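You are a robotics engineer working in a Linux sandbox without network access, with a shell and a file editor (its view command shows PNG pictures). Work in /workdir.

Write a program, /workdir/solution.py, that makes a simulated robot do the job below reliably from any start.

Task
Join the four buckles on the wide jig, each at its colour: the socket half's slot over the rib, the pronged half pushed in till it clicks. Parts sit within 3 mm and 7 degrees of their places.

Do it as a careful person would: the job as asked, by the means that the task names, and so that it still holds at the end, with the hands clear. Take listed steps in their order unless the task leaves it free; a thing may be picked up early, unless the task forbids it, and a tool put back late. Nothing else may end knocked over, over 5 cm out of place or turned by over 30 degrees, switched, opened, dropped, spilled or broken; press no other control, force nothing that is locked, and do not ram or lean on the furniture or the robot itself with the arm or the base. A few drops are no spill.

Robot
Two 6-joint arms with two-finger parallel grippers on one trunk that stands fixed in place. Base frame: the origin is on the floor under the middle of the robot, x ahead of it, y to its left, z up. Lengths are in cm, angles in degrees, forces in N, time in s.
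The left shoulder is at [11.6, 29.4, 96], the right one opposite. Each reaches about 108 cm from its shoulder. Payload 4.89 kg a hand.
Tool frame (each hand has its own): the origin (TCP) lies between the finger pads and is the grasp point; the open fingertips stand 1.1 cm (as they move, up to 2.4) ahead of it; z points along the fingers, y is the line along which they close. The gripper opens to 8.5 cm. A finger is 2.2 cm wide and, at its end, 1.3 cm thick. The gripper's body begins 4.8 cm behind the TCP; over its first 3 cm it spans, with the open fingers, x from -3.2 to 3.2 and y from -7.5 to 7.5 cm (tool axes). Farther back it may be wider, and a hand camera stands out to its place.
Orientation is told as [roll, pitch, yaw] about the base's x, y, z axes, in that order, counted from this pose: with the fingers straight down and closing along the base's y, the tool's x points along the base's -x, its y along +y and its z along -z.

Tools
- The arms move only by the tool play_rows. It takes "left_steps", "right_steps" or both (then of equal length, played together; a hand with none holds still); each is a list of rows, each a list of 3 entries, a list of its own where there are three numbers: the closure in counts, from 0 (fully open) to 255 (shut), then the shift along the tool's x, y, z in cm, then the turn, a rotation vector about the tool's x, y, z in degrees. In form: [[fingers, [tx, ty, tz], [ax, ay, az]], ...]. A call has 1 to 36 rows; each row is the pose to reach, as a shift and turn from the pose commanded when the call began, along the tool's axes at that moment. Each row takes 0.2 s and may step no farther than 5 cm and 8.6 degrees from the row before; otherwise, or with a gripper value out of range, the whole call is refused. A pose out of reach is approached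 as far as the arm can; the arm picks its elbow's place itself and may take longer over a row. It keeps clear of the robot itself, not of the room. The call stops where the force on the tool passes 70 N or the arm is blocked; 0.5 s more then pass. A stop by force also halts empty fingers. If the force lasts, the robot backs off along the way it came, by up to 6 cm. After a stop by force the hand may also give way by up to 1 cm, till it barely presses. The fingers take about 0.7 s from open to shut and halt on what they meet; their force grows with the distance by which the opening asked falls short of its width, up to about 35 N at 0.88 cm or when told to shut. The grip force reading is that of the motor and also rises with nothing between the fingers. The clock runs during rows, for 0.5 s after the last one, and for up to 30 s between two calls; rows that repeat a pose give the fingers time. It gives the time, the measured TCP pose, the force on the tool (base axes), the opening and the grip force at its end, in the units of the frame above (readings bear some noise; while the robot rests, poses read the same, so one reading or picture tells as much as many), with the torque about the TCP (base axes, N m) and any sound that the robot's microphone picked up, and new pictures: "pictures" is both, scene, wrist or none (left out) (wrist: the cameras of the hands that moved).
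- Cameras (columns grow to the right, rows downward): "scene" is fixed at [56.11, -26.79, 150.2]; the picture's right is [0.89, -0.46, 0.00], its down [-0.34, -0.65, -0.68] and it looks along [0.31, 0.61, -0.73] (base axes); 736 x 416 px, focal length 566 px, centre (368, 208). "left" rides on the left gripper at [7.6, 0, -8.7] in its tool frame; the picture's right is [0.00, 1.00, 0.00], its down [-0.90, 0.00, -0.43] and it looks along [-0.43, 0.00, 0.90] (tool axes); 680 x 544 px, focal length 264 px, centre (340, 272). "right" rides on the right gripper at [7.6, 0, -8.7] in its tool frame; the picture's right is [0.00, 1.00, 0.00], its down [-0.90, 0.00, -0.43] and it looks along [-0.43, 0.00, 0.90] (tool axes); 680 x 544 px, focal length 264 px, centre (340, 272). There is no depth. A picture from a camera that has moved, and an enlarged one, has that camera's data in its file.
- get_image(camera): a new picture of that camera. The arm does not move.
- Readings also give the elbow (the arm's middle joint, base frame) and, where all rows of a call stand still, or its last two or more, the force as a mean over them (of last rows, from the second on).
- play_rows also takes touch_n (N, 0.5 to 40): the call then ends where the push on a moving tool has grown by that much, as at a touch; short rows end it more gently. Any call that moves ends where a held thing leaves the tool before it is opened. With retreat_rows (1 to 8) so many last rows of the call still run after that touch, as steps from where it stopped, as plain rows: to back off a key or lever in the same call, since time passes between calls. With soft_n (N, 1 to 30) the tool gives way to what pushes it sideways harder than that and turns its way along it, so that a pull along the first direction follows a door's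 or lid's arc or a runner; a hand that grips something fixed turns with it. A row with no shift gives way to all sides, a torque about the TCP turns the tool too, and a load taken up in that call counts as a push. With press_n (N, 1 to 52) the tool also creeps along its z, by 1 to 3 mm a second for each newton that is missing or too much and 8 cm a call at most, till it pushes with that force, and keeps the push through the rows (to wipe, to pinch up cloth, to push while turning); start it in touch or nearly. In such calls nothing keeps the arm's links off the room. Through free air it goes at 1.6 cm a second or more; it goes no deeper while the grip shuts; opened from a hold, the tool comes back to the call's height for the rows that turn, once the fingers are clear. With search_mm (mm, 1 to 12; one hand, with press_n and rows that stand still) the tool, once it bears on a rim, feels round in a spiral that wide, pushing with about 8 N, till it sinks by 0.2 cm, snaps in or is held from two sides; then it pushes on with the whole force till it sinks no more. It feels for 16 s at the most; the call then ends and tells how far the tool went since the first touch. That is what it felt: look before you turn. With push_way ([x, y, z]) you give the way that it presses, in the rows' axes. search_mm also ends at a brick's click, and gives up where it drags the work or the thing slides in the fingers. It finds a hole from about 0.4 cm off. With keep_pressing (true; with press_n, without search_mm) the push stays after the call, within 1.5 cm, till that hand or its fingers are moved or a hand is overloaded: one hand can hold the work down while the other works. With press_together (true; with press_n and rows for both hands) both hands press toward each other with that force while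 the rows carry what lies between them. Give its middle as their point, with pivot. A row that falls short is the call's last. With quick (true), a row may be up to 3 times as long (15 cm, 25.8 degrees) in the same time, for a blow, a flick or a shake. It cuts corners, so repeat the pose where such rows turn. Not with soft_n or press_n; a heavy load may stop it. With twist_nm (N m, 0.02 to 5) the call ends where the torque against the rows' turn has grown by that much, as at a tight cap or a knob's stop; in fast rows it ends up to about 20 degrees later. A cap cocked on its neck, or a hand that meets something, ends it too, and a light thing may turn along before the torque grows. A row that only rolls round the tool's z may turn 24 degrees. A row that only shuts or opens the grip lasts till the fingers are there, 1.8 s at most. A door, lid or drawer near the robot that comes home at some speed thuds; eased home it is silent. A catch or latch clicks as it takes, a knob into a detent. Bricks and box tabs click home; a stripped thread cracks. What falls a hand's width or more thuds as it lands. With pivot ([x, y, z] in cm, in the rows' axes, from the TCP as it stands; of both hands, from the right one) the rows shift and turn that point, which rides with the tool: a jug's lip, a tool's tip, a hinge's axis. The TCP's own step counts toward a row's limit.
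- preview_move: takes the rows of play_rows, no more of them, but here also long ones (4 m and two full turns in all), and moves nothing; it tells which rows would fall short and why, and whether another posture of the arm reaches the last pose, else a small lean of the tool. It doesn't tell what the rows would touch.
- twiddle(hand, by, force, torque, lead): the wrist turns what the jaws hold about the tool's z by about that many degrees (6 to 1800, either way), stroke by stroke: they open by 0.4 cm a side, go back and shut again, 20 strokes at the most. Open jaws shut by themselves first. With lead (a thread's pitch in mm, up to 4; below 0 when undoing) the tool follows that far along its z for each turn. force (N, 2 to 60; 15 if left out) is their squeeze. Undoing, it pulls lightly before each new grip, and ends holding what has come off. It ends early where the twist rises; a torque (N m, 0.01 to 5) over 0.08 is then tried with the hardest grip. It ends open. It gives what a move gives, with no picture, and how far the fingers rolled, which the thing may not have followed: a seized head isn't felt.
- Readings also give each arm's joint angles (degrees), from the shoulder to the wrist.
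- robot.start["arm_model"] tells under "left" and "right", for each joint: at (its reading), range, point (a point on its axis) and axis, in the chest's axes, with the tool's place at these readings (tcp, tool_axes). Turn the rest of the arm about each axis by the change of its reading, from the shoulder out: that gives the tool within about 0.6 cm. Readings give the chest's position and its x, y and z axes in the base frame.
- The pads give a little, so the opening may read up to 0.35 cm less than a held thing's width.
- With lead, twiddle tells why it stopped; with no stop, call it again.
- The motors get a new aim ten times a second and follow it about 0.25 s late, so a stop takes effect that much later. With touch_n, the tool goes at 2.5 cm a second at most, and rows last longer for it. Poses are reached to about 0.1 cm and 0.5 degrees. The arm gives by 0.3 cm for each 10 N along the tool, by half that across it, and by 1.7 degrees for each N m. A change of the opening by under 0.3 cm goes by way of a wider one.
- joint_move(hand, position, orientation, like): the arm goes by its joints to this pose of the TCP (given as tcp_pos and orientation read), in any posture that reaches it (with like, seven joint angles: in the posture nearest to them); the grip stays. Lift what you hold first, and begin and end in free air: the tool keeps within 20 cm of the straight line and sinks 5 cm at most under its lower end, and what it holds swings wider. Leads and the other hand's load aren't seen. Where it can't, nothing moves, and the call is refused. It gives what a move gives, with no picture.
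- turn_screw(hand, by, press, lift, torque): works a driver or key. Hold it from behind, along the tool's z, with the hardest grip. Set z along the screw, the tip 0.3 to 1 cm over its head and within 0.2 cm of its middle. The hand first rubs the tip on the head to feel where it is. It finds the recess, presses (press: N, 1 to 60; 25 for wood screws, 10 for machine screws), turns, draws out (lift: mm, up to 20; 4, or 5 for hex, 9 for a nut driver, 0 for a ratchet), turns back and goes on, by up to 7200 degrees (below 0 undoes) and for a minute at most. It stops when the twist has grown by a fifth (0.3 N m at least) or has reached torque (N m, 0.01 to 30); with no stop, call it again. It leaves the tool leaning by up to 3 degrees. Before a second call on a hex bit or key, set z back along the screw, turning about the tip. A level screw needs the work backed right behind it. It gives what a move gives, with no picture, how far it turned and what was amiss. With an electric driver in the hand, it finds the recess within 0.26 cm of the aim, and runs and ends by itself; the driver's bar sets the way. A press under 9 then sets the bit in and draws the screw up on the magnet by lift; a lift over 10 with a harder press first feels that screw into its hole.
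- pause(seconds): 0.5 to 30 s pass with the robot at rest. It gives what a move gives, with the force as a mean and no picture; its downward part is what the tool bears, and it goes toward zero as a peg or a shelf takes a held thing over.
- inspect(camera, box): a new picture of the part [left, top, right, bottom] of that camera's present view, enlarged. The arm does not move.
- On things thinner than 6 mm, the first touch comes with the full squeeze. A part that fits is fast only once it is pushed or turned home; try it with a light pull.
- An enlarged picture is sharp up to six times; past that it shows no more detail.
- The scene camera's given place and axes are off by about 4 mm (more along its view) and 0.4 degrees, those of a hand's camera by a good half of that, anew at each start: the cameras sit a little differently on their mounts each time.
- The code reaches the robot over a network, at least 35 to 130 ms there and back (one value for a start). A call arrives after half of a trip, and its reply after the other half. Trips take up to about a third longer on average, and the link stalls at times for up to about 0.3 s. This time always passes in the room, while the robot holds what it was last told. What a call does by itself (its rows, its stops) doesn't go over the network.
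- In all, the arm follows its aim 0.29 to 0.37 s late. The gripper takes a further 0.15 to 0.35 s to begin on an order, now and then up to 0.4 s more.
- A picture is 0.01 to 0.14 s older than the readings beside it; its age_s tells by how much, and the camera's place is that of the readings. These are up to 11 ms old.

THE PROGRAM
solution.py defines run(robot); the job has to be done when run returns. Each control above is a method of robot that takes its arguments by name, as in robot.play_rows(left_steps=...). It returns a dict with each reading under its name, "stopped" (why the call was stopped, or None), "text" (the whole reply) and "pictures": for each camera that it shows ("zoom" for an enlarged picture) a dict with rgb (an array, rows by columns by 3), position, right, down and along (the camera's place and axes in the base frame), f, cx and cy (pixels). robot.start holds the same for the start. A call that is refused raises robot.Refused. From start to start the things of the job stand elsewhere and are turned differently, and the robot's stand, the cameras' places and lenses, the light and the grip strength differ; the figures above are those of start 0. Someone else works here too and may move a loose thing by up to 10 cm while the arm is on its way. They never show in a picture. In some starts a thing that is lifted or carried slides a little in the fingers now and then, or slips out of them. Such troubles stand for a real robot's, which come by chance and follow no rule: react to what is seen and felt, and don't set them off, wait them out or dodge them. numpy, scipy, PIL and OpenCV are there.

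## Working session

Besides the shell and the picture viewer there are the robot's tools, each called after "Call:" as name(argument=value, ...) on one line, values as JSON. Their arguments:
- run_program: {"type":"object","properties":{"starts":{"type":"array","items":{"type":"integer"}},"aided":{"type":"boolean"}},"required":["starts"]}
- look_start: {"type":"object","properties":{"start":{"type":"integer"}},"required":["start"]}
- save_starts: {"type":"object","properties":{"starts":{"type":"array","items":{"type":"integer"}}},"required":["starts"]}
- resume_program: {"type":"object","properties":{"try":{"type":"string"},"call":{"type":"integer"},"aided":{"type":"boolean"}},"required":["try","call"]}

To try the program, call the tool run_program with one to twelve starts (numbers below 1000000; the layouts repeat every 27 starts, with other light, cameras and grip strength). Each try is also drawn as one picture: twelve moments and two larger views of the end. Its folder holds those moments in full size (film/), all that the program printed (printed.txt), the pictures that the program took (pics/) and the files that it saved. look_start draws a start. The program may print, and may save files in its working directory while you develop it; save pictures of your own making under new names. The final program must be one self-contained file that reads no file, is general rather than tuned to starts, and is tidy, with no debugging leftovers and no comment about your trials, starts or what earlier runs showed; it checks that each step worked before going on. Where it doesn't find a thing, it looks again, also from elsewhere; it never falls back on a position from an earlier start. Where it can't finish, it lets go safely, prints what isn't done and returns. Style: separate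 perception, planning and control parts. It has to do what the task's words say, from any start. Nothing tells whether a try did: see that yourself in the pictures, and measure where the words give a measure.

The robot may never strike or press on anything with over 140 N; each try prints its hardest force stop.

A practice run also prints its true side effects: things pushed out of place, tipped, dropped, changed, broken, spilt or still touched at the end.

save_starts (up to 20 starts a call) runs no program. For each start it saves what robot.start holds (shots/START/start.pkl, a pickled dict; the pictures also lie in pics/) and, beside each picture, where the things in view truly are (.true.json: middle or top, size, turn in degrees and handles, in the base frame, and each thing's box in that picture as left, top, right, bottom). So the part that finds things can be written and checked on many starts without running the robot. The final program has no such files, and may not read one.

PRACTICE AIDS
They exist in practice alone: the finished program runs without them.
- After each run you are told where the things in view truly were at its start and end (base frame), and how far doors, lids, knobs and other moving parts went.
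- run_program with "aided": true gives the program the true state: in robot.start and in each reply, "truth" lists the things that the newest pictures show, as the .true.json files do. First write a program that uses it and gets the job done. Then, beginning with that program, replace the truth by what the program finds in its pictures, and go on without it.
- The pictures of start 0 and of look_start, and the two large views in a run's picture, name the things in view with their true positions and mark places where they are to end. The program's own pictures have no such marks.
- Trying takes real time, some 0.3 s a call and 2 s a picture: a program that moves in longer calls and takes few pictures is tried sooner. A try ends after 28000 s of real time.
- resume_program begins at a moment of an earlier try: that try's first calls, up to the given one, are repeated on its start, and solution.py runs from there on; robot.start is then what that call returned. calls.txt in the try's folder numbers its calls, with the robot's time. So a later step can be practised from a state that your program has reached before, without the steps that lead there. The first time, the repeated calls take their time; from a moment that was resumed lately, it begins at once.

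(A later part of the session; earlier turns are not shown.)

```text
truly, at the end (base frame, cm): buckle socket half middle [100.9, -32.5, 75.6], turned -135.0 degrees; buckle socket half middle [95.9, -37.3, 75.6], turned -135.0 degrees; buckle socket half middle [90.6, -42.2, 75.6], turned -135.0 degrees; buckle socket half middle [85.1, -47.5, 75.6], turned -135.0 degrees; buckle prong half middle [99.2, -30.8, 75.6], turned -135.0 degrees; buckle prong half middle [94.3, -35.6, 75.6], turned -135.0 degrees; buckle prong half middle [89.0, -40.6, 75.6], turned -135.0 degrees; buckle prong half middle [83.5, -45.9, 75.6], turned -135.0 degrees; leaflet middle [107.8, -50.1, 87.3], turned -128.0 degrees; large lock shell middle [55.6, -60.9, 76.4], turned -135.0 degrees
0.07] [-0.1, 0.5, 0.1] sup 0.95 0.88
     t=215.1 stop=TOUCH heard= F=[0.1, -0.2, 0.3]
   lower -0.04 from [0.05, 0.03, 0.58] [-0.0, -0.3, 0.2] to [-0.02, 0.06, -0.04] [0.1, -0.1, -0.2] F [0.2, -0.1, 0.3]
     t=221.3 stop=None heard=snap F=[-6.4, 4.3, 2.2]
   slide True [-0.03, -0.02, -0.0] [-0.0, 0.3, 0.2] F [-7.6, -1.5, 2.2]
   check v25 blue pronged half True [-0.03, 0.01, 0.0] [0.0, 0.0, 0.2] sup 0.87 1.0
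      sight v26 black pronged half [('L', 0.71, 0.91)]
   examine v26 black pronged half [-26.58, 17.47, 0.0] [0.0, 0.0, 20.2] moved [-0.0, -0.07, 0.0] [0.0, 0.0, -0.2]
t=227.9 == black pronged half 180/-20/c0.0 final
   picked op 4.72 off [0.02, -0.0, 0.06]
   held v27 [0.04, -0.01, -0.06] [0.1, -0.1, 0.3] sup 0.94 0.9
     t=251.4 stop=TOUCH heard= F=[-0.5, 0.3, 0.8]
   lower -0.04 from [0.07, 0.01, 0.62] [-0.2, -0.2, 0.0] to [-0.01, 0.06, -0.04] [-0.1, -0.2, 0.0] F [-0.6, -0.1, 0.8]
     t=259.6 stop=None heard=snap F=[-7.5, 7.6, 1.0]
   slide True [0.09, -0.0, 0.0] [-0.1, 0.3, -0.2] F [-10.7, 0.1, 1.0]
   check v28 black pronged half True [0.09, 0.02, 0.0] [0.0, 0.0, -0.1] sup 0.85 1.0
   examine v29 orange pronged half [-29.71, -2.51, 0.0] [0.0, 0.0, -9.1] moved [0.02, -0.01, 0.0] [0.0, 0.0, 0.3]
t=271.0 == orange pronged half 0/-20/c0.0 final
   picked op 5.41 off [0.03, 0.0, -0.03]
   held v30 [-0.01, 0.02, -0.04] [-0.1, -0.2, -0.0] sup 1.0 0.91
     t=287.4 stop=TOUCH heard= F=[-0.2, -0.2, 0.9]
   lower -0.04 from [0.05, 0.03, 0.58] [0.1, -0.0, 0.4] to [-0.0, -0.05, -0.04] [0.1, -0.0, -0.1] F [0.0, -0.3, 0.9]
     t=294.3 stop=None heard=snap F=[-4.9, 2.3, 3.2]
   slide True [-0.04, 0.01, 0.01] [0.1, 0.1, -0.0] F [-5.1, -1.8, 3.2]
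   check v31 orange pronged half True [-0.02, -0.01, 0.0] [0.0, 0.0, -0.2] sup 1.0 1.0
   check v32 red socket half True [0.04, 0.08, 0.0] [0.0, 0.0, -0.4] sup 0.86 1.0
   check v32 red pronged half True [-0.02, 0.01, 0.0] [0.0, 0.0, 0.1] sup 1.0 1.0
   check v33 blue socket half True [0.04, -0.04, 0.0] [0.0, 0.0, -0.0] sup 0.83 1.0
   check v33 blue pronged half True [-0.01, 0.0, 0.0] [0.0, 0.0, 0.0] sup 1.0 1.0
   check v34 black socket half True [0.04, -0.05, 0.0] [0.0, 0.0, -0.2] sup 0.82 1.0
   check v34 black pronged half True [-0.01, -0.01, 0.0] [0.0, 0.0, -0.1] sup 0.96 1.0
   check v35 orange socket half True [0.02, 0.07, 0.0] [0.0, 0.0, -0.1] sup 0.85 1.0
   check v35 orange pronged half True [0.0, -0.0, 0.0] [0.0, 0.0, -0.1] sup 1.0 1.0
All four buckles are joined.
real 451 cpu 26 robot 300.0 pictures 35

start 10: the program ran to its end; ended at 294 s after 171 calls; force stops 0; side effects: none; picture: runs/011_start10/film.png
truly, at the start (base frame, cm): buckle socket half middle [85.5, -28.9, 74.6], turned -107.0 degrees; buckle socket half middle [95.9, -10.5, 74.6], turned -134.0 degrees; buckle socket half middle [73.7, -34.4, 74.6], turned -157.0 degrees; buckle socket half middle [89.5, -20.8, 74.6], turned -111.0 degrees; buckle prong half middle [84.1, -13.7, 74.6], turned -129.0 degrees; buckle prong half middle [63.5, -36.0, 74.6], turned -137.0 degrees; buckle prong half middle [87.7, -7.1, 74.6], turned -146.0 degrees; buckle prong half middle [74.3, -21.4, 74.6], turned -152.0 degrees; large lock plunger middle [52.8, -51.0, 76.1], turned -135.0 degrees; large lock plunger middle [47.5, -56.3, 76.1], turned -135.0 degrees; large lock shell middle [59.2, -57.3, 76.4], turned -135.0 degrees; large lock spring middle [50.6,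 -59.4, 75.7], turned -135.0 degrees; lock parts board middle [50.6, -59.4, 75.6], turned -135.0 degrees; large lock shell middle [53.9, -62.7, 76.4], turned -135.0 degrees; large lock plunger middle [42.2, -61.6, 76.1], turned -135.0 degrees; large lock spring middle [45.3, -64.7, 75.7], turned -135.0 degrees
truly, at the end (base frame, cm): buckle socket half middle [104.4, -29.0, 75.6], turned -135.0 degrees; buckle socket half middle [99.5, -33.7, 75.6], turned -135.0 degrees; buckle socket half middle [94.3, -38.6, 75.6], turned -135.0 degrees; buckle socket half middle [88.6, -44.0, 75.6], turned -136.0 degrees; buckle prong half middle [102.7, -27.3, 75.6], turned -135.0 degrees; buckle prong half middle [97.8, -32.1, 75.6], turned -135.0 degrees; buckle prong half middle [92.6, -37.0, 75.6], turned -135.0 degrees; buckle prong half middle [87.0, -42.3, 75.6], turned -136.0 degrees; leaflet middle [109.2, -51.6, 87.3], turned -126.0 degrees; large lock shell middle [59.2, -57.3, 76.4], turned -135.0 degrees
.9 off [-0.01, -0.0, -0.01]
   held v23 [-0.03, -0.03, -0.07] [0.2, 0.1, 0.0] sup 0.98 0.88
     t=207.2 stop=TOUCH heard= F=[-0.2, -0.1, 1.0]
   lower -0.06 from [-0.0, 0.02, 0.6] [-0.2, -0.1, -0.1] to [-0.04, -0.05, -0.06] [0.0, 0.3, 0.3] F [-0.1, -0.2, 1.0]
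     t=214.8 stop=None heard=snap F=[-7.9, 6.6, 1.9]
   slide True [0.02, 0.03, -0.01] [-0.2, 0.2, 0.1] F [-10.3, -0.9, 1.9]
   check v24 blue pronged half True [0.02, 0.05, 0.0] [0.0, 0.0, 0.1] sup 0.87 1.0
   examine v25 black pronged half [-28.82, 14.55, 0.0] [0.0, 0.0, -10.8] moved [-0.01, 0.01, 0.0] [0.0, 0.0, -0.1]
t=221.2 == black pronged half 180/-20/c0.0 final
   picked op 4.72 off [-0.01, -0.0, -0.02]
   held v26 [-0.01, -0.05, -0.02] [-0.1, 0.3, 0.1] sup 0.97 0.9
     t=243.4 stop=TOUCH heard= F=[0.7, 0.5, 1.1]
   lower -0.03 from [-0.03, 0.05, 0.59] [0.4, 0.1, -0.0] to [-0.03, -0.06, -0.03] [0.4, 0.1, -0.0] F [0.1, 0.8, 1.1]
     t=249.8 stop=None heard=snap F=[-4.5, 3.0, 2.0]
   slide True [-0.0, 0.05, 0.02] [-0.3, 0.2, 0.0] F [-5.3, -1.1, 2.0]
   check v27 black pronged half True [-0.04, 0.06, 0.0] [0.0, 0.0, -0.1] sup 0.86 1.0
   examine v28 orange pronged half [-28.37, -5.01, 0.0] [0.0, 0.0, -17.2] moved [0.05, 0.03, 0.0] [0.0, 0.0, 0.1]
t=261.4 == orange pronged half 0/-20/c0.0 final
   picked op 5.41 off [0.03, 0.0, 0.05]
   held v29 [-0.03, -0.09, -0.0] [0.1, 0.5, -0.3] sup 1.0 0.91
     t=279.8 stop=TOUCH heard= F=[-0.4, -0.2, 0.9]
   lower -0.00 from [-0.02, -0.02, 0.56] [0.2, -0.0, 0.1] to [0.03, 0.02, -0.0] [0.2, -0.0, 0.1] F [-0.1, -0.4, 0.9]
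     t=286.8 stop=None heard=snap F=[-6.0, 1.9, 0.8]
   slide True [0.08, -0.03, -0.0] [-0.1, 0.2, -0.4] F [-5.6, -2.9, 0.8]
   check v30 orange pronged half True [0.03, -0.01, 0.0] [0.0, 0.0, -0.6] sup 1.0 1.0
   check v31 red socket half True [0.07, -0.0, 0.0] [0.0, 0.0, -0.0] sup 0.86 1.0
   check v31 red pronged half True [-0.01, 0.01, 0.0] [0.0, 0.0, 0.1] sup 0.99 1.0
   check v32 blue socket half True [0.08, -0.0, 0.0] [0.0, 0.0, -0.1] sup 0.85 1.0
   check v32 blue pronged half True [-0.02, -0.0, 0.0] [0.0, 0.0, -0.1] sup 1.0 1.0
   check v33 black socket half True [0.07, 0.04, 0.0] [0.0, 0.0, -0.3] sup 0.82 1.0
   check v33 black pronged half True [-0.01, -0.01, 0.0] [0.0, 0.0, 0.1] sup 1.0 1.0
   check v34 orange socket half True [0.05, 0.04, 0.0] [0.0, 0.0, -0.6] sup 0.84 1.0
   check v34 orange pronged half True [-0.02, -0.0, 0.0] [0.0, 0.0, -0.1] sup 1.0 1.0
All four buckles are joined.
real 431 cpu 26 robot 292.2 pictures 34

start 11: the program ran to its end; ended at 315 s after 181 calls; force stops 0; side effects: none; picture: runs/011_start11/film.png
truly, at the start (base frame, cm): buckle socket half middle [77.3, -36.0, 74.6], turned -143.0 degrees; buckle socket half middle [100.3, -16.7, 74.6], turned -139.0 degrees; buckle socket half middle [73.9, -48.8, 74.6], turned -168.0 degrees; buckle socket half middle [86.7, -24.2, 74.6], turned -130.0 degrees; buckle prong half middle [76.4, -19.7, 74.6], turned -163.0 degrees; buckle prong half middle [65.0, -41.7, 74.6], turned -168.0 degrees; buckle prong half middle [88.3, -8.8, 74.6], turned -166.0 degrees; buckle prong half middle [71.6, -26.0, 74.6], turned -145.0 degrees; large lock plunger middle [49.3, -54.5, 76.1], turned -135.0 degrees; large lock shell middle [55.6, -60.9, 76.4],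 turned -135.0 degrees; large lock plunger middle [44.0, -59.8, 76.1], turned -135.0 degrees; large lock shell middle [50.3, -66.2, 76.4], turned -135.0 degrees; lock parts board middle [47.1, -62.9, 75.6], turned -135.0 degrees; large lock plunger middle [38.7, -65.1, 76.1], turned -135.0 degrees; large lock spring middle [41.8, -68.2, 75.7], turned -135.0 degrees; large lock shell middle [45.0, -71.5, 76.4], turned -135.0 degrees
truly, at the end (base frame, cm): buckle socket half middle [100.8, -32.5, 75.6], turned -135.0 degrees; buckle socket half middle [95.9, -37.3, 75.6], turned -135.0 degrees; buckle socket half middle [90.7, -42.2, 75.6], turned -135.0 degrees; buckle socket half middle [85.1, -47.6, 75.6], turned -135.0 degrees; buckle prong half middle [99.2, -30.9, 75.6], turned -135.0 degrees; buckle prong half middle [94.3, -35.6, 75.6], turned -135.0 degrees; buckle prong half middle [89.1, -40.5, 75.6], turned -135.0 degrees; buckle prong half middle [83.4, -45.9, 75.6], turned -135.0 degrees; leaflet middle [106.0, -56.2, 87.3], turned -134.0 degrees; large lock shell middle [55.6, -60.9, 76.4], turned -135.0 degrees
c0.0 final
   picked op 3.87 off [-0.02, -0.0, 0.0]
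   held v24 [-0.0, -0.06, 0.06] [0.1, 0.6, 0.0] sup 0.97 0.88
     t=227.6 stop=TOUCH heard= F=[0.4, 0.2, 0.6]
   lower 0.10 from [-0.08, 0.01, 0.57] [-0.3, 0.3, -0.0] to [0.07, 0.09, 0.1] [-0.1, -0.1, 0.0] F [0.1, 0.4, 0.6]
     t=234.1 stop=None heard=snap F=[-3.9, 3.4, 1.6]
   slide True [0.08, -0.03, -0.01] [-0.1, 0.3, 0.1] F [-5.2, -0.3, 1.6]
   check v25 blue pronged half True [0.0, -0.02, 0.0] [0.0, 0.0, 0.1] sup 0.87 1.0
   examine v26 black pronged half [-27.06, 18.89, 0.0] [0.0, 0.0, -31.4] moved [0.03, 0.06, 0.0] [0.0, 0.0, -0.1]
t=246.3 == black pronged half 0/-20/c0.0 final
   picked op 4.7 off [0.02, 0.0, 0.05]
   held v27 [-0.04, -0.03, 0.01] [-0.0, 0.4, -0.2] sup 0.98 0.89
     t=266.6 stop=TOUCH heard= F=[0.0, 0.6, 0.0]
   lower 0.03 from [0.0, 0.03, 0.61] [-0.2, -0.1, 0.2] to [-0.0, -0.0, 0.03] [-0.0, -0.1, 0.2] F [-0.4, 0.4, 0.0]
     t=273.3 stop=None heard=snap F=[-4.9, 4.2, 1.3]
   slide True [0.02, 0.01, -0.03] [-0.0, 0.5, -0.2] F [-6.4, -0.5, 1.3]
   check v28 black pronged half True [0.0, 0.01, 0.0] [0.0, 0.0, -0.0] sup 0.94 1.0
   examine v29 orange pronged half [-27.04, -5.13, 0.0] [0.0, 0.0, -10.1] moved [-0.04, 0.04, 0.0] [0.0, 0.0, 0.1]
t=279.7 == orange pronged half 0/-20/c0.0 final
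   picked op 5.41 off [0.03, 0.0, 0.03]
   held v30 [0.04, -0.01, 0.02] [0.2, -0.1, -0.2] sup 1.0 0.91
     t=299.5 stop=TOUCH heard= F=[0.6, -0.5, -0.1]
   lower -0.00 from [-0.02, -0.05, 0.6] [0.1, -0.0, -0.0] to [-0.12, -0.07, -0.0] [0.0, -0.0, -0.0] F [0.8, 0.1, -0.1]
     t=307.9 stop=None heard=snap F=[-5.6, 7.1, 3.6]
   slide True [0.1, 0.0, 0.03] [0.1, 0.2, -0.0] F [-9.0, 1.1, 3.6]
   check v31 orange pronged half True [0.09, -0.02, 0.0] [0.0, 0.0, 0.0] sup 1.0 1.0
   check v32 red socket half True [0.05, 0.04, 0.0] [0.0, 0.0, -0.1] sup 0.86 1.0
   check v32 red pronged half True [-0.03, 0.0, 0.0] [0.0, 0.0, 0.0] sup 1.0 1.0
   check v33 blue socket half True [0.05, -0.03, 0.0] [0.0, 0.0, -0.1] sup 0.83 1.0
   check v33 blue pronged half True [-0.03, 0.0, 0.0] [0.0, 0.0, 0.0] sup 1.0 1.0
   check v34 black socket half True [0.05, 0.02, 0.0] [0.0, 0.0, -0.0] sup 0.83 1.0
   check v34 black pronged half True [-0.03, -0.0, 0.0] [0.0, 0.0, 0.0] sup 0.96 1.0
   check v35 orange socket half True [0.05, -0.02, 0.0] [0.0, 0.0, 0.0] sup 0.86 1.0
   check v35 orange pronged half True [-0.03, 0.0, 0.0] [0.0, 0.0, 0.1] sup 0.99 1.0
All four buckles are joined.
real 451 cpu 25 robot 313.4 pictures 35

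start 13: the program ran to its end; ended at 287 s after 167 calls; force stops 0; side effects: none; picture: runs/011_start13/film.png
truly, at the start (base frame, cm): buckle socket half middle [80.1, 23.2, 74.6], turned -68.0 degrees; buckle socket half middle [86.2, 45.3, 74.6], turned -84.0 degrees; buckle socket half middle [76.9, 8.6, 74.6], turned -66.0 degrees; buckle socket half middle [80.8, 30.5, 74.6], turned -96.0 degrees; buckle prong half middle [80.3, 39.1, 74.6], turned -102.0 degrees; buckle prong half middle [67.9, 9.5, 74.6], turned -105.0 degrees; buckle prong half middle [68.5, 40.2, 74.6], turned -109.0 degrees; buckle prong half middle [70.5, 21.1, 74.6], turned -95.0 degrees; large lock plunger middle [73.4, -13.7, 76.1], turned -90.0 degrees; large lock spring middle [77.8, -13.7, 75.7], turned -90.0 degrees; large lock plunger middle [73.4, -21.2, 76.1], turned -90.0 degrees; large lock shell middle [82.4, -13.7, 76.4], turned -90.0 degrees; lock parts board middle [77.8, -21.2, 75.6], turned -90.0 degrees; large lock shell middle [82.4, -21.2, 76.4], turned -90.0 degrees; large lock plunger middle [73.4, -28.7, 76.1], turned -90.0 degrees
truly, at the end (base frame, cm): buckle socket half middle [94.3, 38.3, 75.6], turned -90.0 degrees; buckle socket half middle [94.2, 31.4, 75.6], turned -90.0 degrees; buckle socket half middle [94.0, 24.3, 75.6], turned -90.0 degrees; buckle socket half middle [93.8, 16.5, 75.6], turned -90.0 degrees; buckle prong half middle [92.0, 38.3, 75.6], turned -90.0 degrees; buckle prong half middle [91.9, 31.4, 75.6], turned -90.0 degrees; buckle prong half middle [91.7, 24.3, 75.6], turned -90.0 degrees; buckle prong half middle [91.5, 16.5, 75.6], turned -90.0 degrees; leaflet middle [109.9, 31.8, 87.3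], turned -81.0 degrees; large lock shell middle [82.4, -13.7, 76.4], turned -90.0 degrees; large lock plunger middle [73.4, -13.7, 76.1], turned -90.0 degrees
final
   picked op 3.89 off [-0.09, 0.0, 0.01]
   held v24 [0.06, 0.01, 0.0] [-0.2, -0.4, -0.1] sup 1.0 0.89
     t=206.5 stop=TOUCH heard= F=[1.1, -0.2, 0.6]
   lower 0.01 from [0.01, -0.01, 0.64] [0.0, 0.1, 0.3] to [0.03, -0.04, 0.01] [-0.2, -0.3, -0.1] F [1.1, -0.2, 0.6]
     t=214.1 stop=None heard=snap F=[-12.3, -0.6, 2.9]
   slide True [0.04, 0.01, 0.03] [-0.1, 0.2, 0.1] F [-12.3, -0.6, 2.9]
   check v25 blue pronged half True [-0.02, 0.02, 0.0] [0.0, 0.0, -0.0] sup 1.0 1.0
   examine v26 black pronged half [-27.32, 12.8, 0.0] [0.0, 0.0, -18.9] moved [0.03, 0.01, 0.0] [0.0, 0.0, 0.0]
t=220.2 == black pronged half 0/-10/c0.2 final
   picked op 4.68 off [-0.05, 0.0, 0.02]
   held v27 [0.03, 0.01, -0.01] [0.1, -0.3, 0.1] sup 0.99 0.9
     t=241.4 stop=TOUCH heard= F=[0.2, -0.6, 0.4]
   lower -0.00 from [-0.0, -0.01, 0.63] [-0.1, -0.3, 0.0] to [-0.02, 0.01, -0.0] [-0.1, -0.2, 0.0] F [0.2, -0.6, 0.4]
     t=249.7 stop=None heard=snap F=[-14.5, 1.6, 3.9]
   slide True [0.03, -0.03, -0.04] [0.3, 0.4, -0.1] F [-14.5, 1.6, 3.9]
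   check v28 black pronged half True [-0.03, -0.02, 0.0] [0.0, 0.0, -0.1] sup 0.94 1.0
   examine v29 orange pronged half [-25.59, -6.29, 0.0] [0.0, 0.0, -5.2] moved [-0.0, 0.08, 0.0] [0.0, 0.0, 0.0]
t=256.7 == orange pronged half 0/-5/c1.5 final
   picked op 5.4 off [0.02, 0.0, -0.03]
   held v30 [0.02, 0.04, 0.03] [0.2, 0.2, -0.0] sup 1.0 0.91
     t=273.0 stop=TOUCH heard= F=[0.2, -0.3, 0.8]
   lower 0.02 from [-0.05, -0.0, 0.59] [0.0, 0.3, 0.1] to [-0.13, 0.11, 0.02] [0.0, 0.3, 0.1] F [0.2, -0.3, 0.8]
     t=280.1 stop=None heard=snap F=[-4.8, 0.0, -0.6]
   slide True [0.04, -0.04, 0.01] [-0.2, 0.1, 0.1] F [-4.8, -0.0, -0.6]
   check v31 orange pronged half True [0.01, -0.05, 0.0] [0.0, 0.0, 0.2] sup 1.0 1.0
   check v32 red socket half True [0.06, 0.06, 0.0] [0.0, 0.0, 0.0] sup 0.86 1.0
   check v32 red pronged half True [-0.02, 0.0, 0.0] [0.0, 0.0, 0.0] sup 1.0 1.0
   check v33 blue socket half True [0.05, -0.01, 0.0] [0.0, 0.0, 0.1] sup 0.82 1.0
   check v33 blue pronged half True [-0.02, 0.0, 0.0] [0.0, 0.0, 0.1] sup 1.0 1.0
   check v34 black socket half True [0.05, 0.06, 0.0] [0.0, 0.0, 0.1] sup 0.83 1.0
   check v34 black pronged half True [-0.02, -0.01, 0.0] [0.0, 0.0, -0.2] sup 0.99 1.0
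   check v35 orange socket half True [0.05, 0.02, 0.0] [0.0, 0.0, -0.1] sup 0.83 1.0
   check v35 orange pronged half True [-0.03, -0.0, 0.0] [0.0, 0.0, -0.0] sup 1.0 1.0
All four buckles are joined.
real 429 cpu 27 robot 285.5 pictures 35

start 20: the program ran to its end; ended at 386 s after 212 calls; force stops 0; side effects: none; picture: runs/011_start20/film.png
truly, at the start (base frame, cm): buckle socket half middle [74.7, -39.1, 74.6], turned -164.0 degrees; buckle socket half middle [89.6, -16.6, 74.6], turned -161.0 degrees; buckle socket half middle [72.9, -51.2, 74.6], turned -154.0 degrees; buckle socket half middle [84.8, -25.0, 74.6], turned -105.0 degrees; buckle prong half middle [82.8, -11.4, 74.6], turned -157.0 degrees; buckle prong half middle [64.8, -32.7, 74.6], turned -154.0 degrees; buckle prong half middle [97.7, -10.9, 74.6], turned -146.0 degrees; buckle prong half middle [72.3, -25.8, 74.6], turned -136.0 degrees; large lock plunger middle [49.3, -54.5, 76.1], turned -135.0 degrees; large lock shell middle [55.6, -60.9, 76.4], turned -135.0 degrees; large lock plunger middle [44.0, -59.8, 76.1], turned -135.0 degrees; large lock shell middle [50.3, -66.2, 76.4], turned -135.0 degrees; lock parts board middle [47.1, -62.9, 75.6], turned -135.0 degrees; large lock plunger middle [38.7, -65.1, 76.1], turned -135.0 degrees; large lock shell middle [45.0, -71.5, 76.4], turned -135.0 degrees
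truly, at the end (base frame, cm): buckle socket half middle [100.8, -32.5, 75.6], turned -135.0 degrees; buckle socket half middle [95.9, -37.2, 75.6], turned -135.0 degrees; buckle socket half middle [90.7, -42.2, 75.6], turned -135.0 degrees; buckle socket half middle [85.0, -47.6, 75.6], turned -135.0 degrees; buckle prong half middle [99.2, -30.9, 75.6], turned -135.0 degrees; buckle prong half middle [94.3, -35.6, 75.6], turned -135.0 degrees; buckle prong half middle [89.0, -40.6, 75.6], turned -135.0 degrees; buckle prong half middle [83.4, -46.0, 75.6], turned -135.0 degrees; leaflet middle [109.8, -53.7, 87.3], turned -138.0 degrees
 [-19.01, 23.97, 0.0] [0.0, 0.0, -10.7] moved [0.05, 0.06, 0.0] [0.0, 0.0, -0.1]
t=300.0 == black pronged half -90/-35/c2.3 [-17.25, -4.0, 0.0] [0.0, 0.0, 0.0]
   picked op 5.55 off [-0.12, -0.0, 0.04]
   held v33 [-0.08, 0.05, 0.05] [-0.3, 0.1, 0.2] sup 0.95 0.92
     t=319.2 stop=TOUCH heard= F=[-0.1, -0.4, 0.2]
   lower 0.07 from [-0.01, -0.04, 0.81] [-0.1, 0.3, -0.1] to [0.01, 0.04, 0.07] [0.1, 0.1, 0.2] F [0.2, -0.4, 0.2]
      sight v34 black pronged half [('L', 0.68, 0.9)]
   examine v34 black pronged half [-17.28, -4.02, 0.0] [0.0, 0.0, 0.1] moved [-0.03, -0.02, 0.0] [0.0, 0.0, 0.1]
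t=326.9 == black pronged half 0/-20/c0.0 final
   picked op 4.65 off [-0.02, 0.0, -0.05]
   held v35 [-0.01, 0.04, -0.04] [0.2, 0.6, -0.1] sup 0.98 0.89
     t=342.7 stop=TOUCH heard= F=[0.3, 0.2, 1.5]
   lower -0.00 from [-0.0, 0.03, 0.62] [0.2, 0.0, -0.0] to [-0.0, 0.01, -0.0] [-0.2, 0.3, -0.0] F [0.1, 0.4, 1.5]
     t=349.2 stop=None heard=snap F=[-2.0, 1.9, 0.0]
   slide True [0.08, 0.03, -0.01] [0.1, 0.4, -0.1] F [-2.8, -0.1, 0.0]
   check v36 black pronged half True [0.06, -0.01, 0.0] [0.0, 0.0, -0.1] sup 1.0 1.0
   examine v37 orange pronged half [-26.67, -4.64, 0.0] [0.0, 0.0, -0.7] moved [0.01, 0.06, 0.0] [0.0, 0.0, 0.0]
t=354.9 == orange pronged half 0/-20/c0.0 final
   picked op 5.38 off [-0.05, 0.0, 0.04]
   held v38 [0.01, 0.01, 0.01] [0.2, -0.2, 0.0] sup 1.0 0.9
     t=371.6 stop=TOUCH heard= F=[0.5, 0.7, 1.0]
   lower 0.00 from [-0.01, 0.06, 0.61] [-0.0, -0.1, 0.2] to [0.07, 0.01, 0.0] [-0.0, -0.1, 0.2] F [-0.1, 0.8, 1.0]
     t=378.5 stop=None heard=snap F=[-2.7, 4.9, 0.0]
   slide True [0.02, -0.05, 0.01] [0.0, 0.4, -0.2] F [-5.4, 1.6, 0.0]
   check v39 orange pronged half True [0.07, -0.01, 0.0] [0.0, 0.0, -0.0] sup 1.0 1.0
   check v40 red socket half True [0.06, 0.05, 0.0] [0.0, 0.0, -0.0] sup 0.86 1.0
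   check v40 red pronged half True [-0.02, 0.0, 0.0] [0.0, 0.0, -0.2] sup 1.0 1.0
   check v41 blue socket half True [0.05, 0.03, 0.0] [0.0, 0.0, 0.1] sup 0.84 1.0
   check v41 blue pronged half True [-0.02, 0.0, 0.0] [0.0, 0.0, 0.0] sup 1.0 1.0
   check v42 black socket half True [0.05, -0.06, 0.0] [0.0, 0.0, -0.0] sup 0.83 1.0
   check v42 black pronged half True [-0.02, -0.01, 0.0] [0.0, 0.0, -0.4] sup 0.99 1.0
   check v43 orange socket half True [0.04, -0.06, 0.0] [0.0, 0.0, -0.0] sup 0.84 1.0
   check v43 orange pronged half True [-0.02, -0.0, 0.0] [0.0, 0.0, -0.0] sup 0.98 1.0
All four buckles are joined.
real 532 cpu 43 robot 384.1 pictures 43

start 21: the program ran to its end; ended at 298 s after 179 calls; force stops 0; side effects: none; picture: runs/011_start21/film.png
truly, at the start (base frame, cm): buckle socket half middle [71.7, -38.5, 74.6], turned -127.0 degrees; buckle socket half middle [95.0, -30.0, 74.6], turned -126.0 degrees; buckle socket half middle [67.7, -45.8, 74.6], turned -110.0 degrees; buckle socket half middle [76.3, -34.2, 74.6], turned -133.0 degrees; buckle prong half middle [86.7, -27.5, 74.6], turned -124.0 degrees; buckle prong half middle [53.1, -43.7, 74.6], turned -120.0 degrees; buckle prong half middle [77.5, -17.6, 74.6], turned -146.0 degrees; buckle prong half middle [65.0, -31.3, 74.6], turned -123.0 degrees; large lock shell middle [48.6, -68.0, 76.4], turned -135.0 degrees; large lock plunger middle [42.2, -61.6, 76.1], turned -135.0 degrees; large lock shell middle [43.3, -73.3, 76.4], turned -135.0 degrees; large lock spring middle [40.0, -70.0, 75.7], turned -135.0 degrees; large lock plunger middle [36.9, -66.9, 76.1], turned -135.0 degrees; lock parts board middle [40.0, -70.0, 75.6], turned -135.0 degrees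; large lock shell middle [38.0, -78.6, 76.4], turned -135.0 degrees; large lock spring middle [34.7, -75.3, 75.7], turned -135.0 degrees
truly, at the end (base frame, cm): buckle socket half middle [93.8, -39.5, 75.6], turned -135.0 degrees; buckle socket half middle [88.8, -44.3, 75.6], turned -135.0 degrees; buckle socket half middle [83.6, -49.2, 75.6], turned -135.0 degrees; buckle socket half middle [78.0, -54.6, 75.6], turned -135.0 degrees; buckle prong half middle [92.2, -37.9, 75.6], turned -135.0 degrees; buckle prong half middle [87.2, -42.7, 75.6], turned -135.0 degrees; buckle prong half middle [82.0, -47.6, 75.6], turned -135.0 degrees; buckle prong half middle [76.4, -53.0, 75.6], turned -135.0 degrees; leaflet middle [98.6, -64.3, 87.3], turned -132.0 degrees
 op 3.93 off [0.01, 0.0, -0.04]
   held v24 [-0.0, -0.06, 0.01] [-0.0, -0.0, 0.4] sup 1.0 0.89
     t=219.0 stop=TOUCH heard= F=[0.2, 0.4, 0.7]
   lower 0.04 from [0.02, -0.0, 0.59] [-0.0, -0.1, -0.2] to [-0.04, -0.01, 0.04] [-0.0, -0.1, -0.3] F [-0.1, 0.4, 0.7]
     t=224.9 stop=None heard=snap F=[-7.5, 5.0, 3.9]
   slide True [-0.02, 0.05, -0.02] [-0.0, 0.3, -0.3] F [-8.8, -1.8, 3.9]
   check v25 blue pronged half True [-0.02, 0.03, 0.0] [0.0, 0.0, -0.2] sup 1.0 1.0
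   examine v26 black pronged half [-28.59, 14.94, 0.0] [0.0, 0.0, -11.0] moved [0.04, 0.01, 0.0] [0.0, 0.0, -0.0]
t=230.9 == black pronged half 0/-20/c0.0 final
   picked op 4.68 off [-0.08, 0.0, 0.06]
   held v27 [-0.07, -0.08, 0.01] [-0.1, 0.7, -0.2] sup 1.0 0.9
     t=250.4 stop=TOUCH heard= F=[1.0, -0.4, 1.2]
   lower 0.05 from [-0.01, -0.02, 0.62] [0.1, -0.0, 0.2] to [-0.04, -0.06, 0.05] [-0.3, 0.1, 0.1] F [1.0, 0.4, 1.2]
     t=258.4 stop=None heard=snap F=[-11.2, 9.1, 3.0]
   slide True [0.01, -0.0, -0.03] [-0.3, 0.4, -0.2] F [-14.4, -1.5, 3.0]
   check v28 black pronged half True [-0.02, -0.0, 0.0] [0.0, 0.0, 0.1] sup 0.99 1.0
   examine v29 orange pronged half [-27.95, -3.77, 0.0] [0.0, 0.0, 12.4] moved [0.03, 0.04, 0.0] [0.0, 0.0, 0.0]
t=264.4 == orange pronged half 0/-20/c0.0 final
   picked op 5.41 off [0.01, 0.0, 0.01]
   held v30 [-0.02, -0.07, 0.02] [-0.1, 0.3, -0.1] sup 1.0 0.91
     t=284.9 stop=TOUCH heard= F=[-0.8, 0.4, -0.2]
   lower 0.04 from [0.08, 0.01, 0.58] [0.1, -0.3, 0.2] to [-0.05, 0.01, 0.04] [-0.2, 0.3, -0.2] F [-0.8, -0.3, -0.2]
     t=291.6 stop=None heard=snap F=[-3.3, 4.1, 1.4]
   slide True [0.0, -0.02, -0.01] [0.1, 0.1, -0.2] F [-5.2, 0.6, 1.4]
   check v31 orange pronged half True [-0.04, -0.05, 0.0] [0.0, 0.0, -0.2] sup 1.0 1.0
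   check v32 red socket half True [0.05, 0.07, 0.0] [0.0, 0.0, 0.0] sup 0.88 1.0
   check v32 red pronged half True [-0.02, -0.0, 0.0] [0.0, 0.0, -0.0] sup 1.0 1.0
   check v33 blue socket half True [0.05, 0.03, 0.0] [0.0, 0.0, -0.1] sup 0.84 1.0
   check v33 blue pronged half True [-0.03, -0.0, 0.0] [0.0, 0.0, -0.0] sup 1.0 1.0
   check v34 black socket half True [0.04, 0.02, 0.0] [0.0, 0.0, -0.2] sup 0.83 1.0
   check v34 black pronged half True [-0.03, 0.0, 0.0] [0.0, 0.0, -0.0] sup 0.97 1.0
   check v35 orange socket half True [0.04, -0.04, 0.0] [0.0, 0.0, -0.1] sup 0.86 1.0
   check v35 orange pronged half True [-0.03, 0.0, 0.0] [0.0, 0.0, -0.0] sup 0.98 1.0
All four buckles are joined.
real 425 cpu 26 robot 296.9 pictures 35

start 25: the program ran to its end; ended at 337 s after 188 calls; force stops 0; side effects: none; picture: runs/011_start25/film.png
truly, at the start (base frame, cm): buckle socket half middle [68.4, -38.2, 74.6], turned -131.0 degrees; buckle socket half middle [95.5, -28.8, 74.6], turned -100.0 degrees; buckle socket half middle [68.7, -57.1, 74.6], turned -119.0 degrees; buckle socket half middle [76.4, -31.2, 74.6], turned -119.0 degrees; buckle prong half middle [69.9, -25.9, 74.6], turned -169.0 degrees; buckle prong half middle [61.7, -48.5, 74.6], turned -136.0 degrees; buckle prong half middle [93.3, -19.7, 74.6], turned -143.0 degrees; buckle prong half middle [62.5, -31.6, 74.6], turned -147.0 degrees; large lock plunger middle [42.2, -61.6, 76.1], turned -135.0 degrees; large lock plunger middle [36.9, -66.9, 76.1], turned -135.0 degrees; large lock shell middle [48.6, -68.0, 76.4], turned -135.0 degrees; large lock spring middle [40.0, -70.0, 75.7], turned -135.0 degrees; lock parts board middle [40.0, -70.0, 75.6], turned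 -135.0 degrees; large lock plunger middle [31.6, -72.2, 76.1], turned -135.0 degrees; large lock shell middle [43.3, -73.3, 76.4], turned -135.0 degrees; large lock spring middle [34.7, -75.3, 75.7], turned -135.0 degrees
truly, at the end (base frame, cm): buckle socket half middle [93.8, -39.6, 75.6], turned -135.0 degrees; buckle socket half middle [88.8, -44.3, 75.6], turned -135.0 degrees; buckle socket half middle [83.7, -49.2, 75.6], turned -135.0 degrees; buckle socket half middle [78.0, -54.6, 75.6], turned -135.0 degrees; buckle prong half middle [92.1, -37.9, 75.6], turned -135.0 degrees; buckle prong half middle [87.2, -42.7, 75.6], turned -135.0 degrees; buckle prong half middle [82.0, -47.6, 75.6], turned -135.0 degrees; buckle prong half middle [76.4, -53.0, 75.6], turned -135.0 degrees; leaflet middle [101.5, -56.5, 87.3], turned -144.0 degrees; large lock shell middle [48.6, -68.0, 76.4], turned -135.0 degrees
0.0, 0.0, 0.1] sup 1.0 1.0
   examine v26 black pronged half [-15.93, 24.57, 0.0] [0.0, 0.0, -8.3] moved [-0.01, -0.05, 0.0] [0.0, 0.0, -0.3]
t=248.7 == black pronged half -90/-40/c2.4 [-19.25, 14.0, 0.0] [0.0, 0.0, 0.0]
   picked op 5.55 off [0.02, 0.0, 0.0]
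   held v27 [-0.02, -0.01, 0.07] [-0.6, 0.2, -0.1] sup 1.0 0.93
     t=265.0 stop=TOUCH heard= F=[-0.1, 0.1, 1.3]
   lower 0.09 from [0.02, 0.01, 0.82] [0.3, 0.2, -0.2] to [0.05, 0.14, 0.09] [-0.1, -0.2, -0.3] F [-0.1, 0.0, 1.3]
   examine v28 black pronged half [-19.3, 14.18, 0.0] [0.0, 0.0, -0.5] moved [-0.05, 0.18, 0.0] [0.0, 0.0, -0.5]
t=272.9 == black pronged half 0/-20/c0.0 final
   picked op 4.68 off [0.03, 0.0, -0.02]
   held v29 [-0.02, 0.05, -0.01] [-0.1, 0.5, 0.2] sup 0.99 0.89
     t=290.5 stop=TOUCH heard= F=[-0.1, 0.3, 1.1]
   lower 0.03 from [0.07, -0.03, 0.58] [0.2, -0.3, 0.3] to [0.03, 0.02, 0.03] [0.2, -0.3, -0.2] F [-0.3, 0.1, 1.1]
     t=297.0 stop=None heard=snap F=[-5.8, 0.4, 2.8]
   slide True [-0.03, -0.03, -0.04] [-0.1, 0.4, -0.0] F [-4.4, -3.8, 2.8]
   check v30 black pronged half True [-0.02, 0.04, 0.0] [0.0, 0.0, -0.1] sup 0.98 1.0
   examine v31 orange pronged half [-29.5, -5.5, 0.0] [0.0, 0.0, -11.7] moved [0.0, 0.01, 0.0] [0.0, 0.0, 0.0]
t=303.3 == orange pronged half 0/-20/c0.0 final
   picked op 5.4 off [-0.09, 0.0, 0.0]
   held v32 [0.0, 0.06, -0.0] [-0.1, 0.2, -0.0] sup 1.0 0.91
     t=322.5 stop=TOUCH heard= F=[0.7, 0.1, 0.7]
   lower 0.03 from [0.01, -0.04, 0.58] [-0.1, 0.1, -0.0] to [0.21, -0.1, 0.03] [-0.1, -0.0, -0.0] F [0.4, 0.6, 0.7]
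     t=329.5 stop=None heard=snap F=[-5.9, 3.2, 2.3]
   slide True [0.05, 0.02, -0.0] [-0.1, 0.2, -0.0] F [-6.4, -1.9, 2.3]
   check v33 orange pronged half True [0.05, 0.02, 0.0] [0.0, 0.0, -0.1] sup 1.0 1.0
   check v34 red socket half True [0.07, 0.09, 0.0] [0.0, 0.0, 0.3] sup 0.87 1.0
   check v34 red pronged half True [-0.03, 0.0, 0.0] [0.0, 0.0, 0.0] sup 1.0 1.0
   check v35 blue socket half True [0.06, -0.02, 0.0] [0.0, 0.0, 0.1] sup 0.83 1.0
   check v35 blue pronged half True [-0.03, 0.0, 0.0] [0.0, 0.0, -0.0] sup 1.0 1.0
   check v36 black socket half True [0.06, 0.07, 0.0] [0.0, 0.0, 0.1] sup 0.84 1.0
   check v36 black pronged half True [-0.03, -0.0, 0.0] [0.0, 0.0, -0.3] sup 1.0 1.0
   check v37 orange socket half True [0.05, 0.04, 0.0] [0.0, 0.0, -0.1] sup 0.86 1.0
   check v37 orange pronged half True [-0.03, 0.0, 0.0] [0.0, 0.0, 0.0] sup 0.99 1.0
All four buckles are joined.
real 485 cpu 28 robot 335.2 pictures 37
```

```bash
cd /workdir; ls; wc -l src/*.py dev/*.py; cat build.sh; cat src/a_model.py
```

```text
build.sh
dev
pics
runs
shots
solution.py
src
start0
   250 src/a_model.py
   461 src/b_perception.py
   264 src/c_planning.py
   396 src/d_control.py
    64 dev/base.py
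    59 dev/debug.py
    16 dev/e1.py
    28 dev/e2.py
    31 dev/e3.py
    46 dev/e4.py
    15 dev/e5.py
   105 dev/fit.py
    21 dev/lv.py
    12 dev/mont.py
    31 dev/r2.py
    26 dev/rect.py
  1375 dev/sol.py
    14 dev/t1.py
    16 dev/t2.py
    19 dev/t3.py
    24 dev/t4.py
    30 dev/t5.py
    12 dev/t6.py
    14 dev/t7.py
     5 dev/t8.py
    17 dev/t9.py
  3351 total
#!/bin/bash
cd /workdir
python3 - "$1" <<'P'
import glob,sys
s="\n\n".join(open(f).read().rstrip("\n")+"\n" for f in sorted(glob.glob("src/*.py")))
open("dev/sol.py","w").write(s)
open("solution.py","w").write(s+(open("dev/debug.py").read() if sys.argv[1]!="final" else ""))
P
python3 -c "import solution"
"""Join four side-release buckles on their jig.

One arm does the job.  It finds the jig, calibrates its hand camera on it, sets every socket
half over its rib and then pushes every pronged half home.  Lengths are in cm, angles in
degrees; a pose is a 4 x 4 matrix in the robot's base frame unless it is named otherwise.
"""
from collections import namedtuple
from functools import lru_cache
from itertools import combinations, product

import cv2
import numpy as np
from scipy.ndimage import gaussian_filter1d
from scipy.spatial.transform import Rotation

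# ======================================================================================
# Geometry
# ======================================================================================


def shift(x=0.0, y=0.0, z=0.0):
    pose = np.eye(4)
    pose[:3, 3] = x, y, z
    return pose


def turn(roll=0.0, pitch=0.0, yaw=0.0):
    pose = np.eye(4)
    pose[:3, :3] = Rotation.from_euler("xyz", [roll, pitch, yaw], degrees=True).as_matrix()
    return pose


def twist(steps, pivot=(0.0, 0.0, 0.0)):
    """Poses for rows of (shift, rotation vector), turning about a pivot."""
    steps = np.atleast_2d(np.asarray(steps, float))
    poses = np.tile(np.eye(4), (len(steps), 1, 1))
    poses[:, :3, :3] = Rotation.from_rotvec(steps[:, 3:], degrees=True).as_matrix()
    poses[:, :3, 3] = steps[:, :3] + pivot - poses[:, :3, :3] @ np.asarray(pivot, float)
    return poses


def inverse(pose):
    return np.linalg.inv(pose)


def place(pose, points):
    """Points of a frame, told in its parent frame; `pose` may be a stack of poses."""
    points = np.asarray(points, float)
    if pose.ndim == 2:
        return points @ pose[:3, :3].T + pose[:3, 3]
    return points @ pose[:, :3, :3].transpose(0, 2, 1) + pose[:, None, :3, 3]


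def yaw_of(pose):
    return np.degrees(np.arctan2(pose[1, 0], pose[0, 0]))


def lean_of(pose):
    return np.degrees(np.arccos(np.clip(pose[2, 2], -1, 1)))


def rotation_between(a, b):
    return Rotation.from_matrix(a[:3, :3].T @ b[:3, :3]).as_rotvec(degrees=True)


def gap_between(a, b):
    """Distance and angle between two poses."""
    return np.linalg.norm(a[:3, 3] - b[:3, 3]), np.linalg.norm(rotation_between(a, b))


def ramp(value, low, high):
    return np.clip((value - low) / (high - low), 0, 1)


FINGERS_DOWN = np.diag([-1.0, 1.0, -1.0, 1.0])


def tool_turn(facing, tilt):
    """The tool with its camera behind it as it faces `facing`, fingers tilted that way."""
    return turn(0, -tilt, facing) @ FINGERS_DOWN


# ======================================================================================
# The things of the job and the gripper
# ======================================================================================
# The jig's frame lies on the table under the line of ribs; x points from the plate's front
# to the colour marks.  A half's frame lies on its underside, x the way it is pushed in: at
# the slot's middle for a socket, at the shoulder that meets the socket for a pronged half.

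WEBBING = {"red": 2.5, "blue": 3.0, "black": 3.8, "orange": 4.5}
LANE = {"red": 10.775, "blue": 3.975, "black": -3.22, "orange": -11.0}
THICKNESS = 1.2
PLATE = (-11.6, 2.8, -15.0, 15.0)
PLATE_TOP = 1.0
RIB_TOP = 2.0
MARK_TOP = 1.04
BOLT_TOP = 1.4
BOLTS = tuple(product((-10.9, 2.1), (-14.3, 14.3)))
PAD_HALF_WIDTH = 1.1
FINGER_THICKNESS = 1.3
FULLY_OPEN = 8.5

# An edge point's wall is the height of the outer face below it, or minus that of the one above.
Edges = namedtuple("Edges", "points tangents walls")
Block = namedtuple("Block", "pose extent top")


def rectangle(x0, x1, y0, y1):
    return [(x0, y0), (x1, y0), (x1, y1), (x0, y1)]


def widened(extent, margin):
    return np.add(extent, [-margin, margin, -margin, margin])


def mirrored(half_outline):
    return half_outline + [(x, -y) for x, y in reversed(half_outline)]


def raised(outline, z):
    return np.column_stack([np.asarray(outline, float), np.full(len(outline), z)])


def sides(outline, z):
    corners = raised(outline, z)
    return [(start, end, 0.0) for start, end in zip(corners, np.roll(corners, -1, axis=0))]


def wall(start, end, bottom, top):
    """Top and foot of an upright face, seen from outside as running from left to right."""
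    return [((*start, z), (*end, z), height)
            for z, height in ((top, top - bottom), (bottom, bottom - top))]


def walls(outline, bottom, top):
    return [edge for start, end in zip(outline, outline[1:] + outline[:1])
            for edge in wall(start, end, bottom, top)]


def sample_edges(segments, spacing):
    samples = []
    for start, end, height in segments:
        start, end = np.asarray(start, float), np.asarray(end, float)
        length = np.linalg.norm(end - start)
        count = max(1, int(length / spacing))
        margin = min(0.15, length / 2) / length
        for along in np.linspace(margin, 1 - margin, count) if count > 1 else [0.5]:
            samples.append((start + along * (end - start), (end - start) / length, height))
    return Edges(*map(np.array, zip(*samples)))


def mark_extent(colour):
    half = WEBBING[colour] / 2 + 0.3
    return 1.3, 2.5, LANE[colour] - half, LANE[colour] + half


def rib_extent(colour):
    half = WEBBING[colour] / 2 - 0.06
    return -0.29, 0.29, LANE[colour] - half, LANE[colour] + half


def jig_edges():
    marks = [side for colour in LANE for side in sides(rectangle(*mark_extent(colour)), MARK_TOP)]
    rim = sides(rectangle(-11.57, 2.78, -14.96, 14.96), PLATE_TOP - 0.03)
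    return Edges(*map(np.concatenate, zip(sample_edges(marks, 0.25), sample_edges(rim, 0.8))))


class Half:
    """One half of a buckle: its shape, and its pose as last seen (None if unknown)."""

    def __init__(self, colour, kind):
        self.colour, self.kind = colour, kind
        self.name = f"{colour} {kind} half"
        self.pose = None
        self.done = False
        web = WEBBING[colour]
        self.width = web + 0.9
        self.mouth = -(2.35 + web / 2)
        if kind == "socket":
            self._shape_socket(web)
        else:
            self._shape_prongs(web)
        self.extent = (self.back, self.front, -self.width / 2, self.width / 2)
        self.middle = np.array([(self.back + self.front) / 2, 0, THICKNESS / 2])

    def _shape_socket(self, web):
        side, mouth = -self.width / 2, self.mouth
        self.back, self.front = mouth, 0.85
        self.ends = (self.back, self.front)
        self.holds = (-0.25, mouth + 0.45)
        self.body = mirrored([(mouth, side), (mouth + 0.9, side), (mouth + 1.3, side + 0.5),
                              (-1.25, side + 0.5), (-0.85, side), (0.35, side), (0.85, side + 0.3)])
        self.solids = [(self.body, 0.0, THICKNESS)]
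        slot = rectangle(-0.35, 0.35, -web / 2, web / 2)
        self.edges = sample_edges(walls(self.body, 0.0, THICKNESS) + sides(slot, THICKNESS), 0.15)
        self.joined_edges = self.edges

    def _shape_prongs(self, web):
        side, tip, bottom, top = self.width / 2, 1.3 + web / 2, 0.28, 0.92
        self.back, self.front = -2.7, tip
        self.ends = (self.back, tip - 0.4)
        self.holds = (-1.4,)
        self.body = mirrored([(-2.7, 0.3 - side), (-2.1, -side), (0, -side)])
        guide = mirrored([(0, -0.225), (tip - 0.75, -0.225), (tip - 0.4, -0.1)])
        arm = [(0, 0.65), (0, 0.32), (0.95, 0.32), (0.95, 0.16), (1.4, 0.16),
               (tip - 0.45, 0.32), (tip, 0.52), (tip, 0.65)]
        arms = [[(x, sign * (side - y)) for x, y in arm] for sign in (-1, 1)]
        self.solids = [(self.body, 0.0, THICKNESS)] + [(prong, bottom, top) for prong in [guide] + arms]
        segments = walls(self.body, 0.0, THICKNESS)
        for start in (-2.1, -1.25):
            segments += sides(rectangle(start, start + 0.44, -web / 2, web / 2), THICKNESS)
        self.joined_edges = sample_edges(segments, 0.15)
        for y, length in ((-0.225, tip - 0.75), (side - 0.65, tip - 0.45), (0.32 - side, 0.95)):
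            segments += wall((0.1, y), (length, y), bottom, top)
            segments += wall((length, -y), (0.1, -y), bottom, top)
        self.edges = sample_edges(segments, 0.15)

    def home(self, jig):
        """The pose in which this half belongs on the jig."""
        return jig @ shift(0 if self.kind == "socket" else self.mouth, LANE[self.colour], PLATE_TOP)

    def corners(self, pose, margin=0.0):
        return place(pose, raised(rectangle(*widened(self.extent, margin)), THICKNESS))

    def covers(self, point):
        return self.pose is not None and inside(self.extent, place(inverse(self.pose), point))

    def block(self):
        return Block(self.pose, self.extent, self.corners(self.pose)[:, 2].max())


def fingertip(opening):
    """How far the fingertips stand ahead of the TCP."""
    return np.interp(opening, [0, 2.0, 3.4, 4.5, 5.4, 6.5, 7.5, 8.5],
                     [2.42, 2.41, 2.31, 2.18, 2.03, 1.77, 1.47, 1.09])


def inside(extent, points, margin=0.0):
    x0, x1, y0, y1 = extent
    x, y = points[..., 0], points[..., 1]
    return (x > x0 - margin) & (x < x1 + margin) & (y > y0 - margin) & (y < y1 + margin)


def distance_outside(extent, points):
    x0, x1, y0, y1 = extent
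    x, y = points[..., 0], points[..., 1]
    dx, dy = np.maximum(x0 - x, x - x1), np.maximum(y0 - y, y - y1)
    return np.hypot(np.maximum(dx, 0), np.maximum(dy, 0)) + np.minimum(np.maximum(dx, dy), 0)
```

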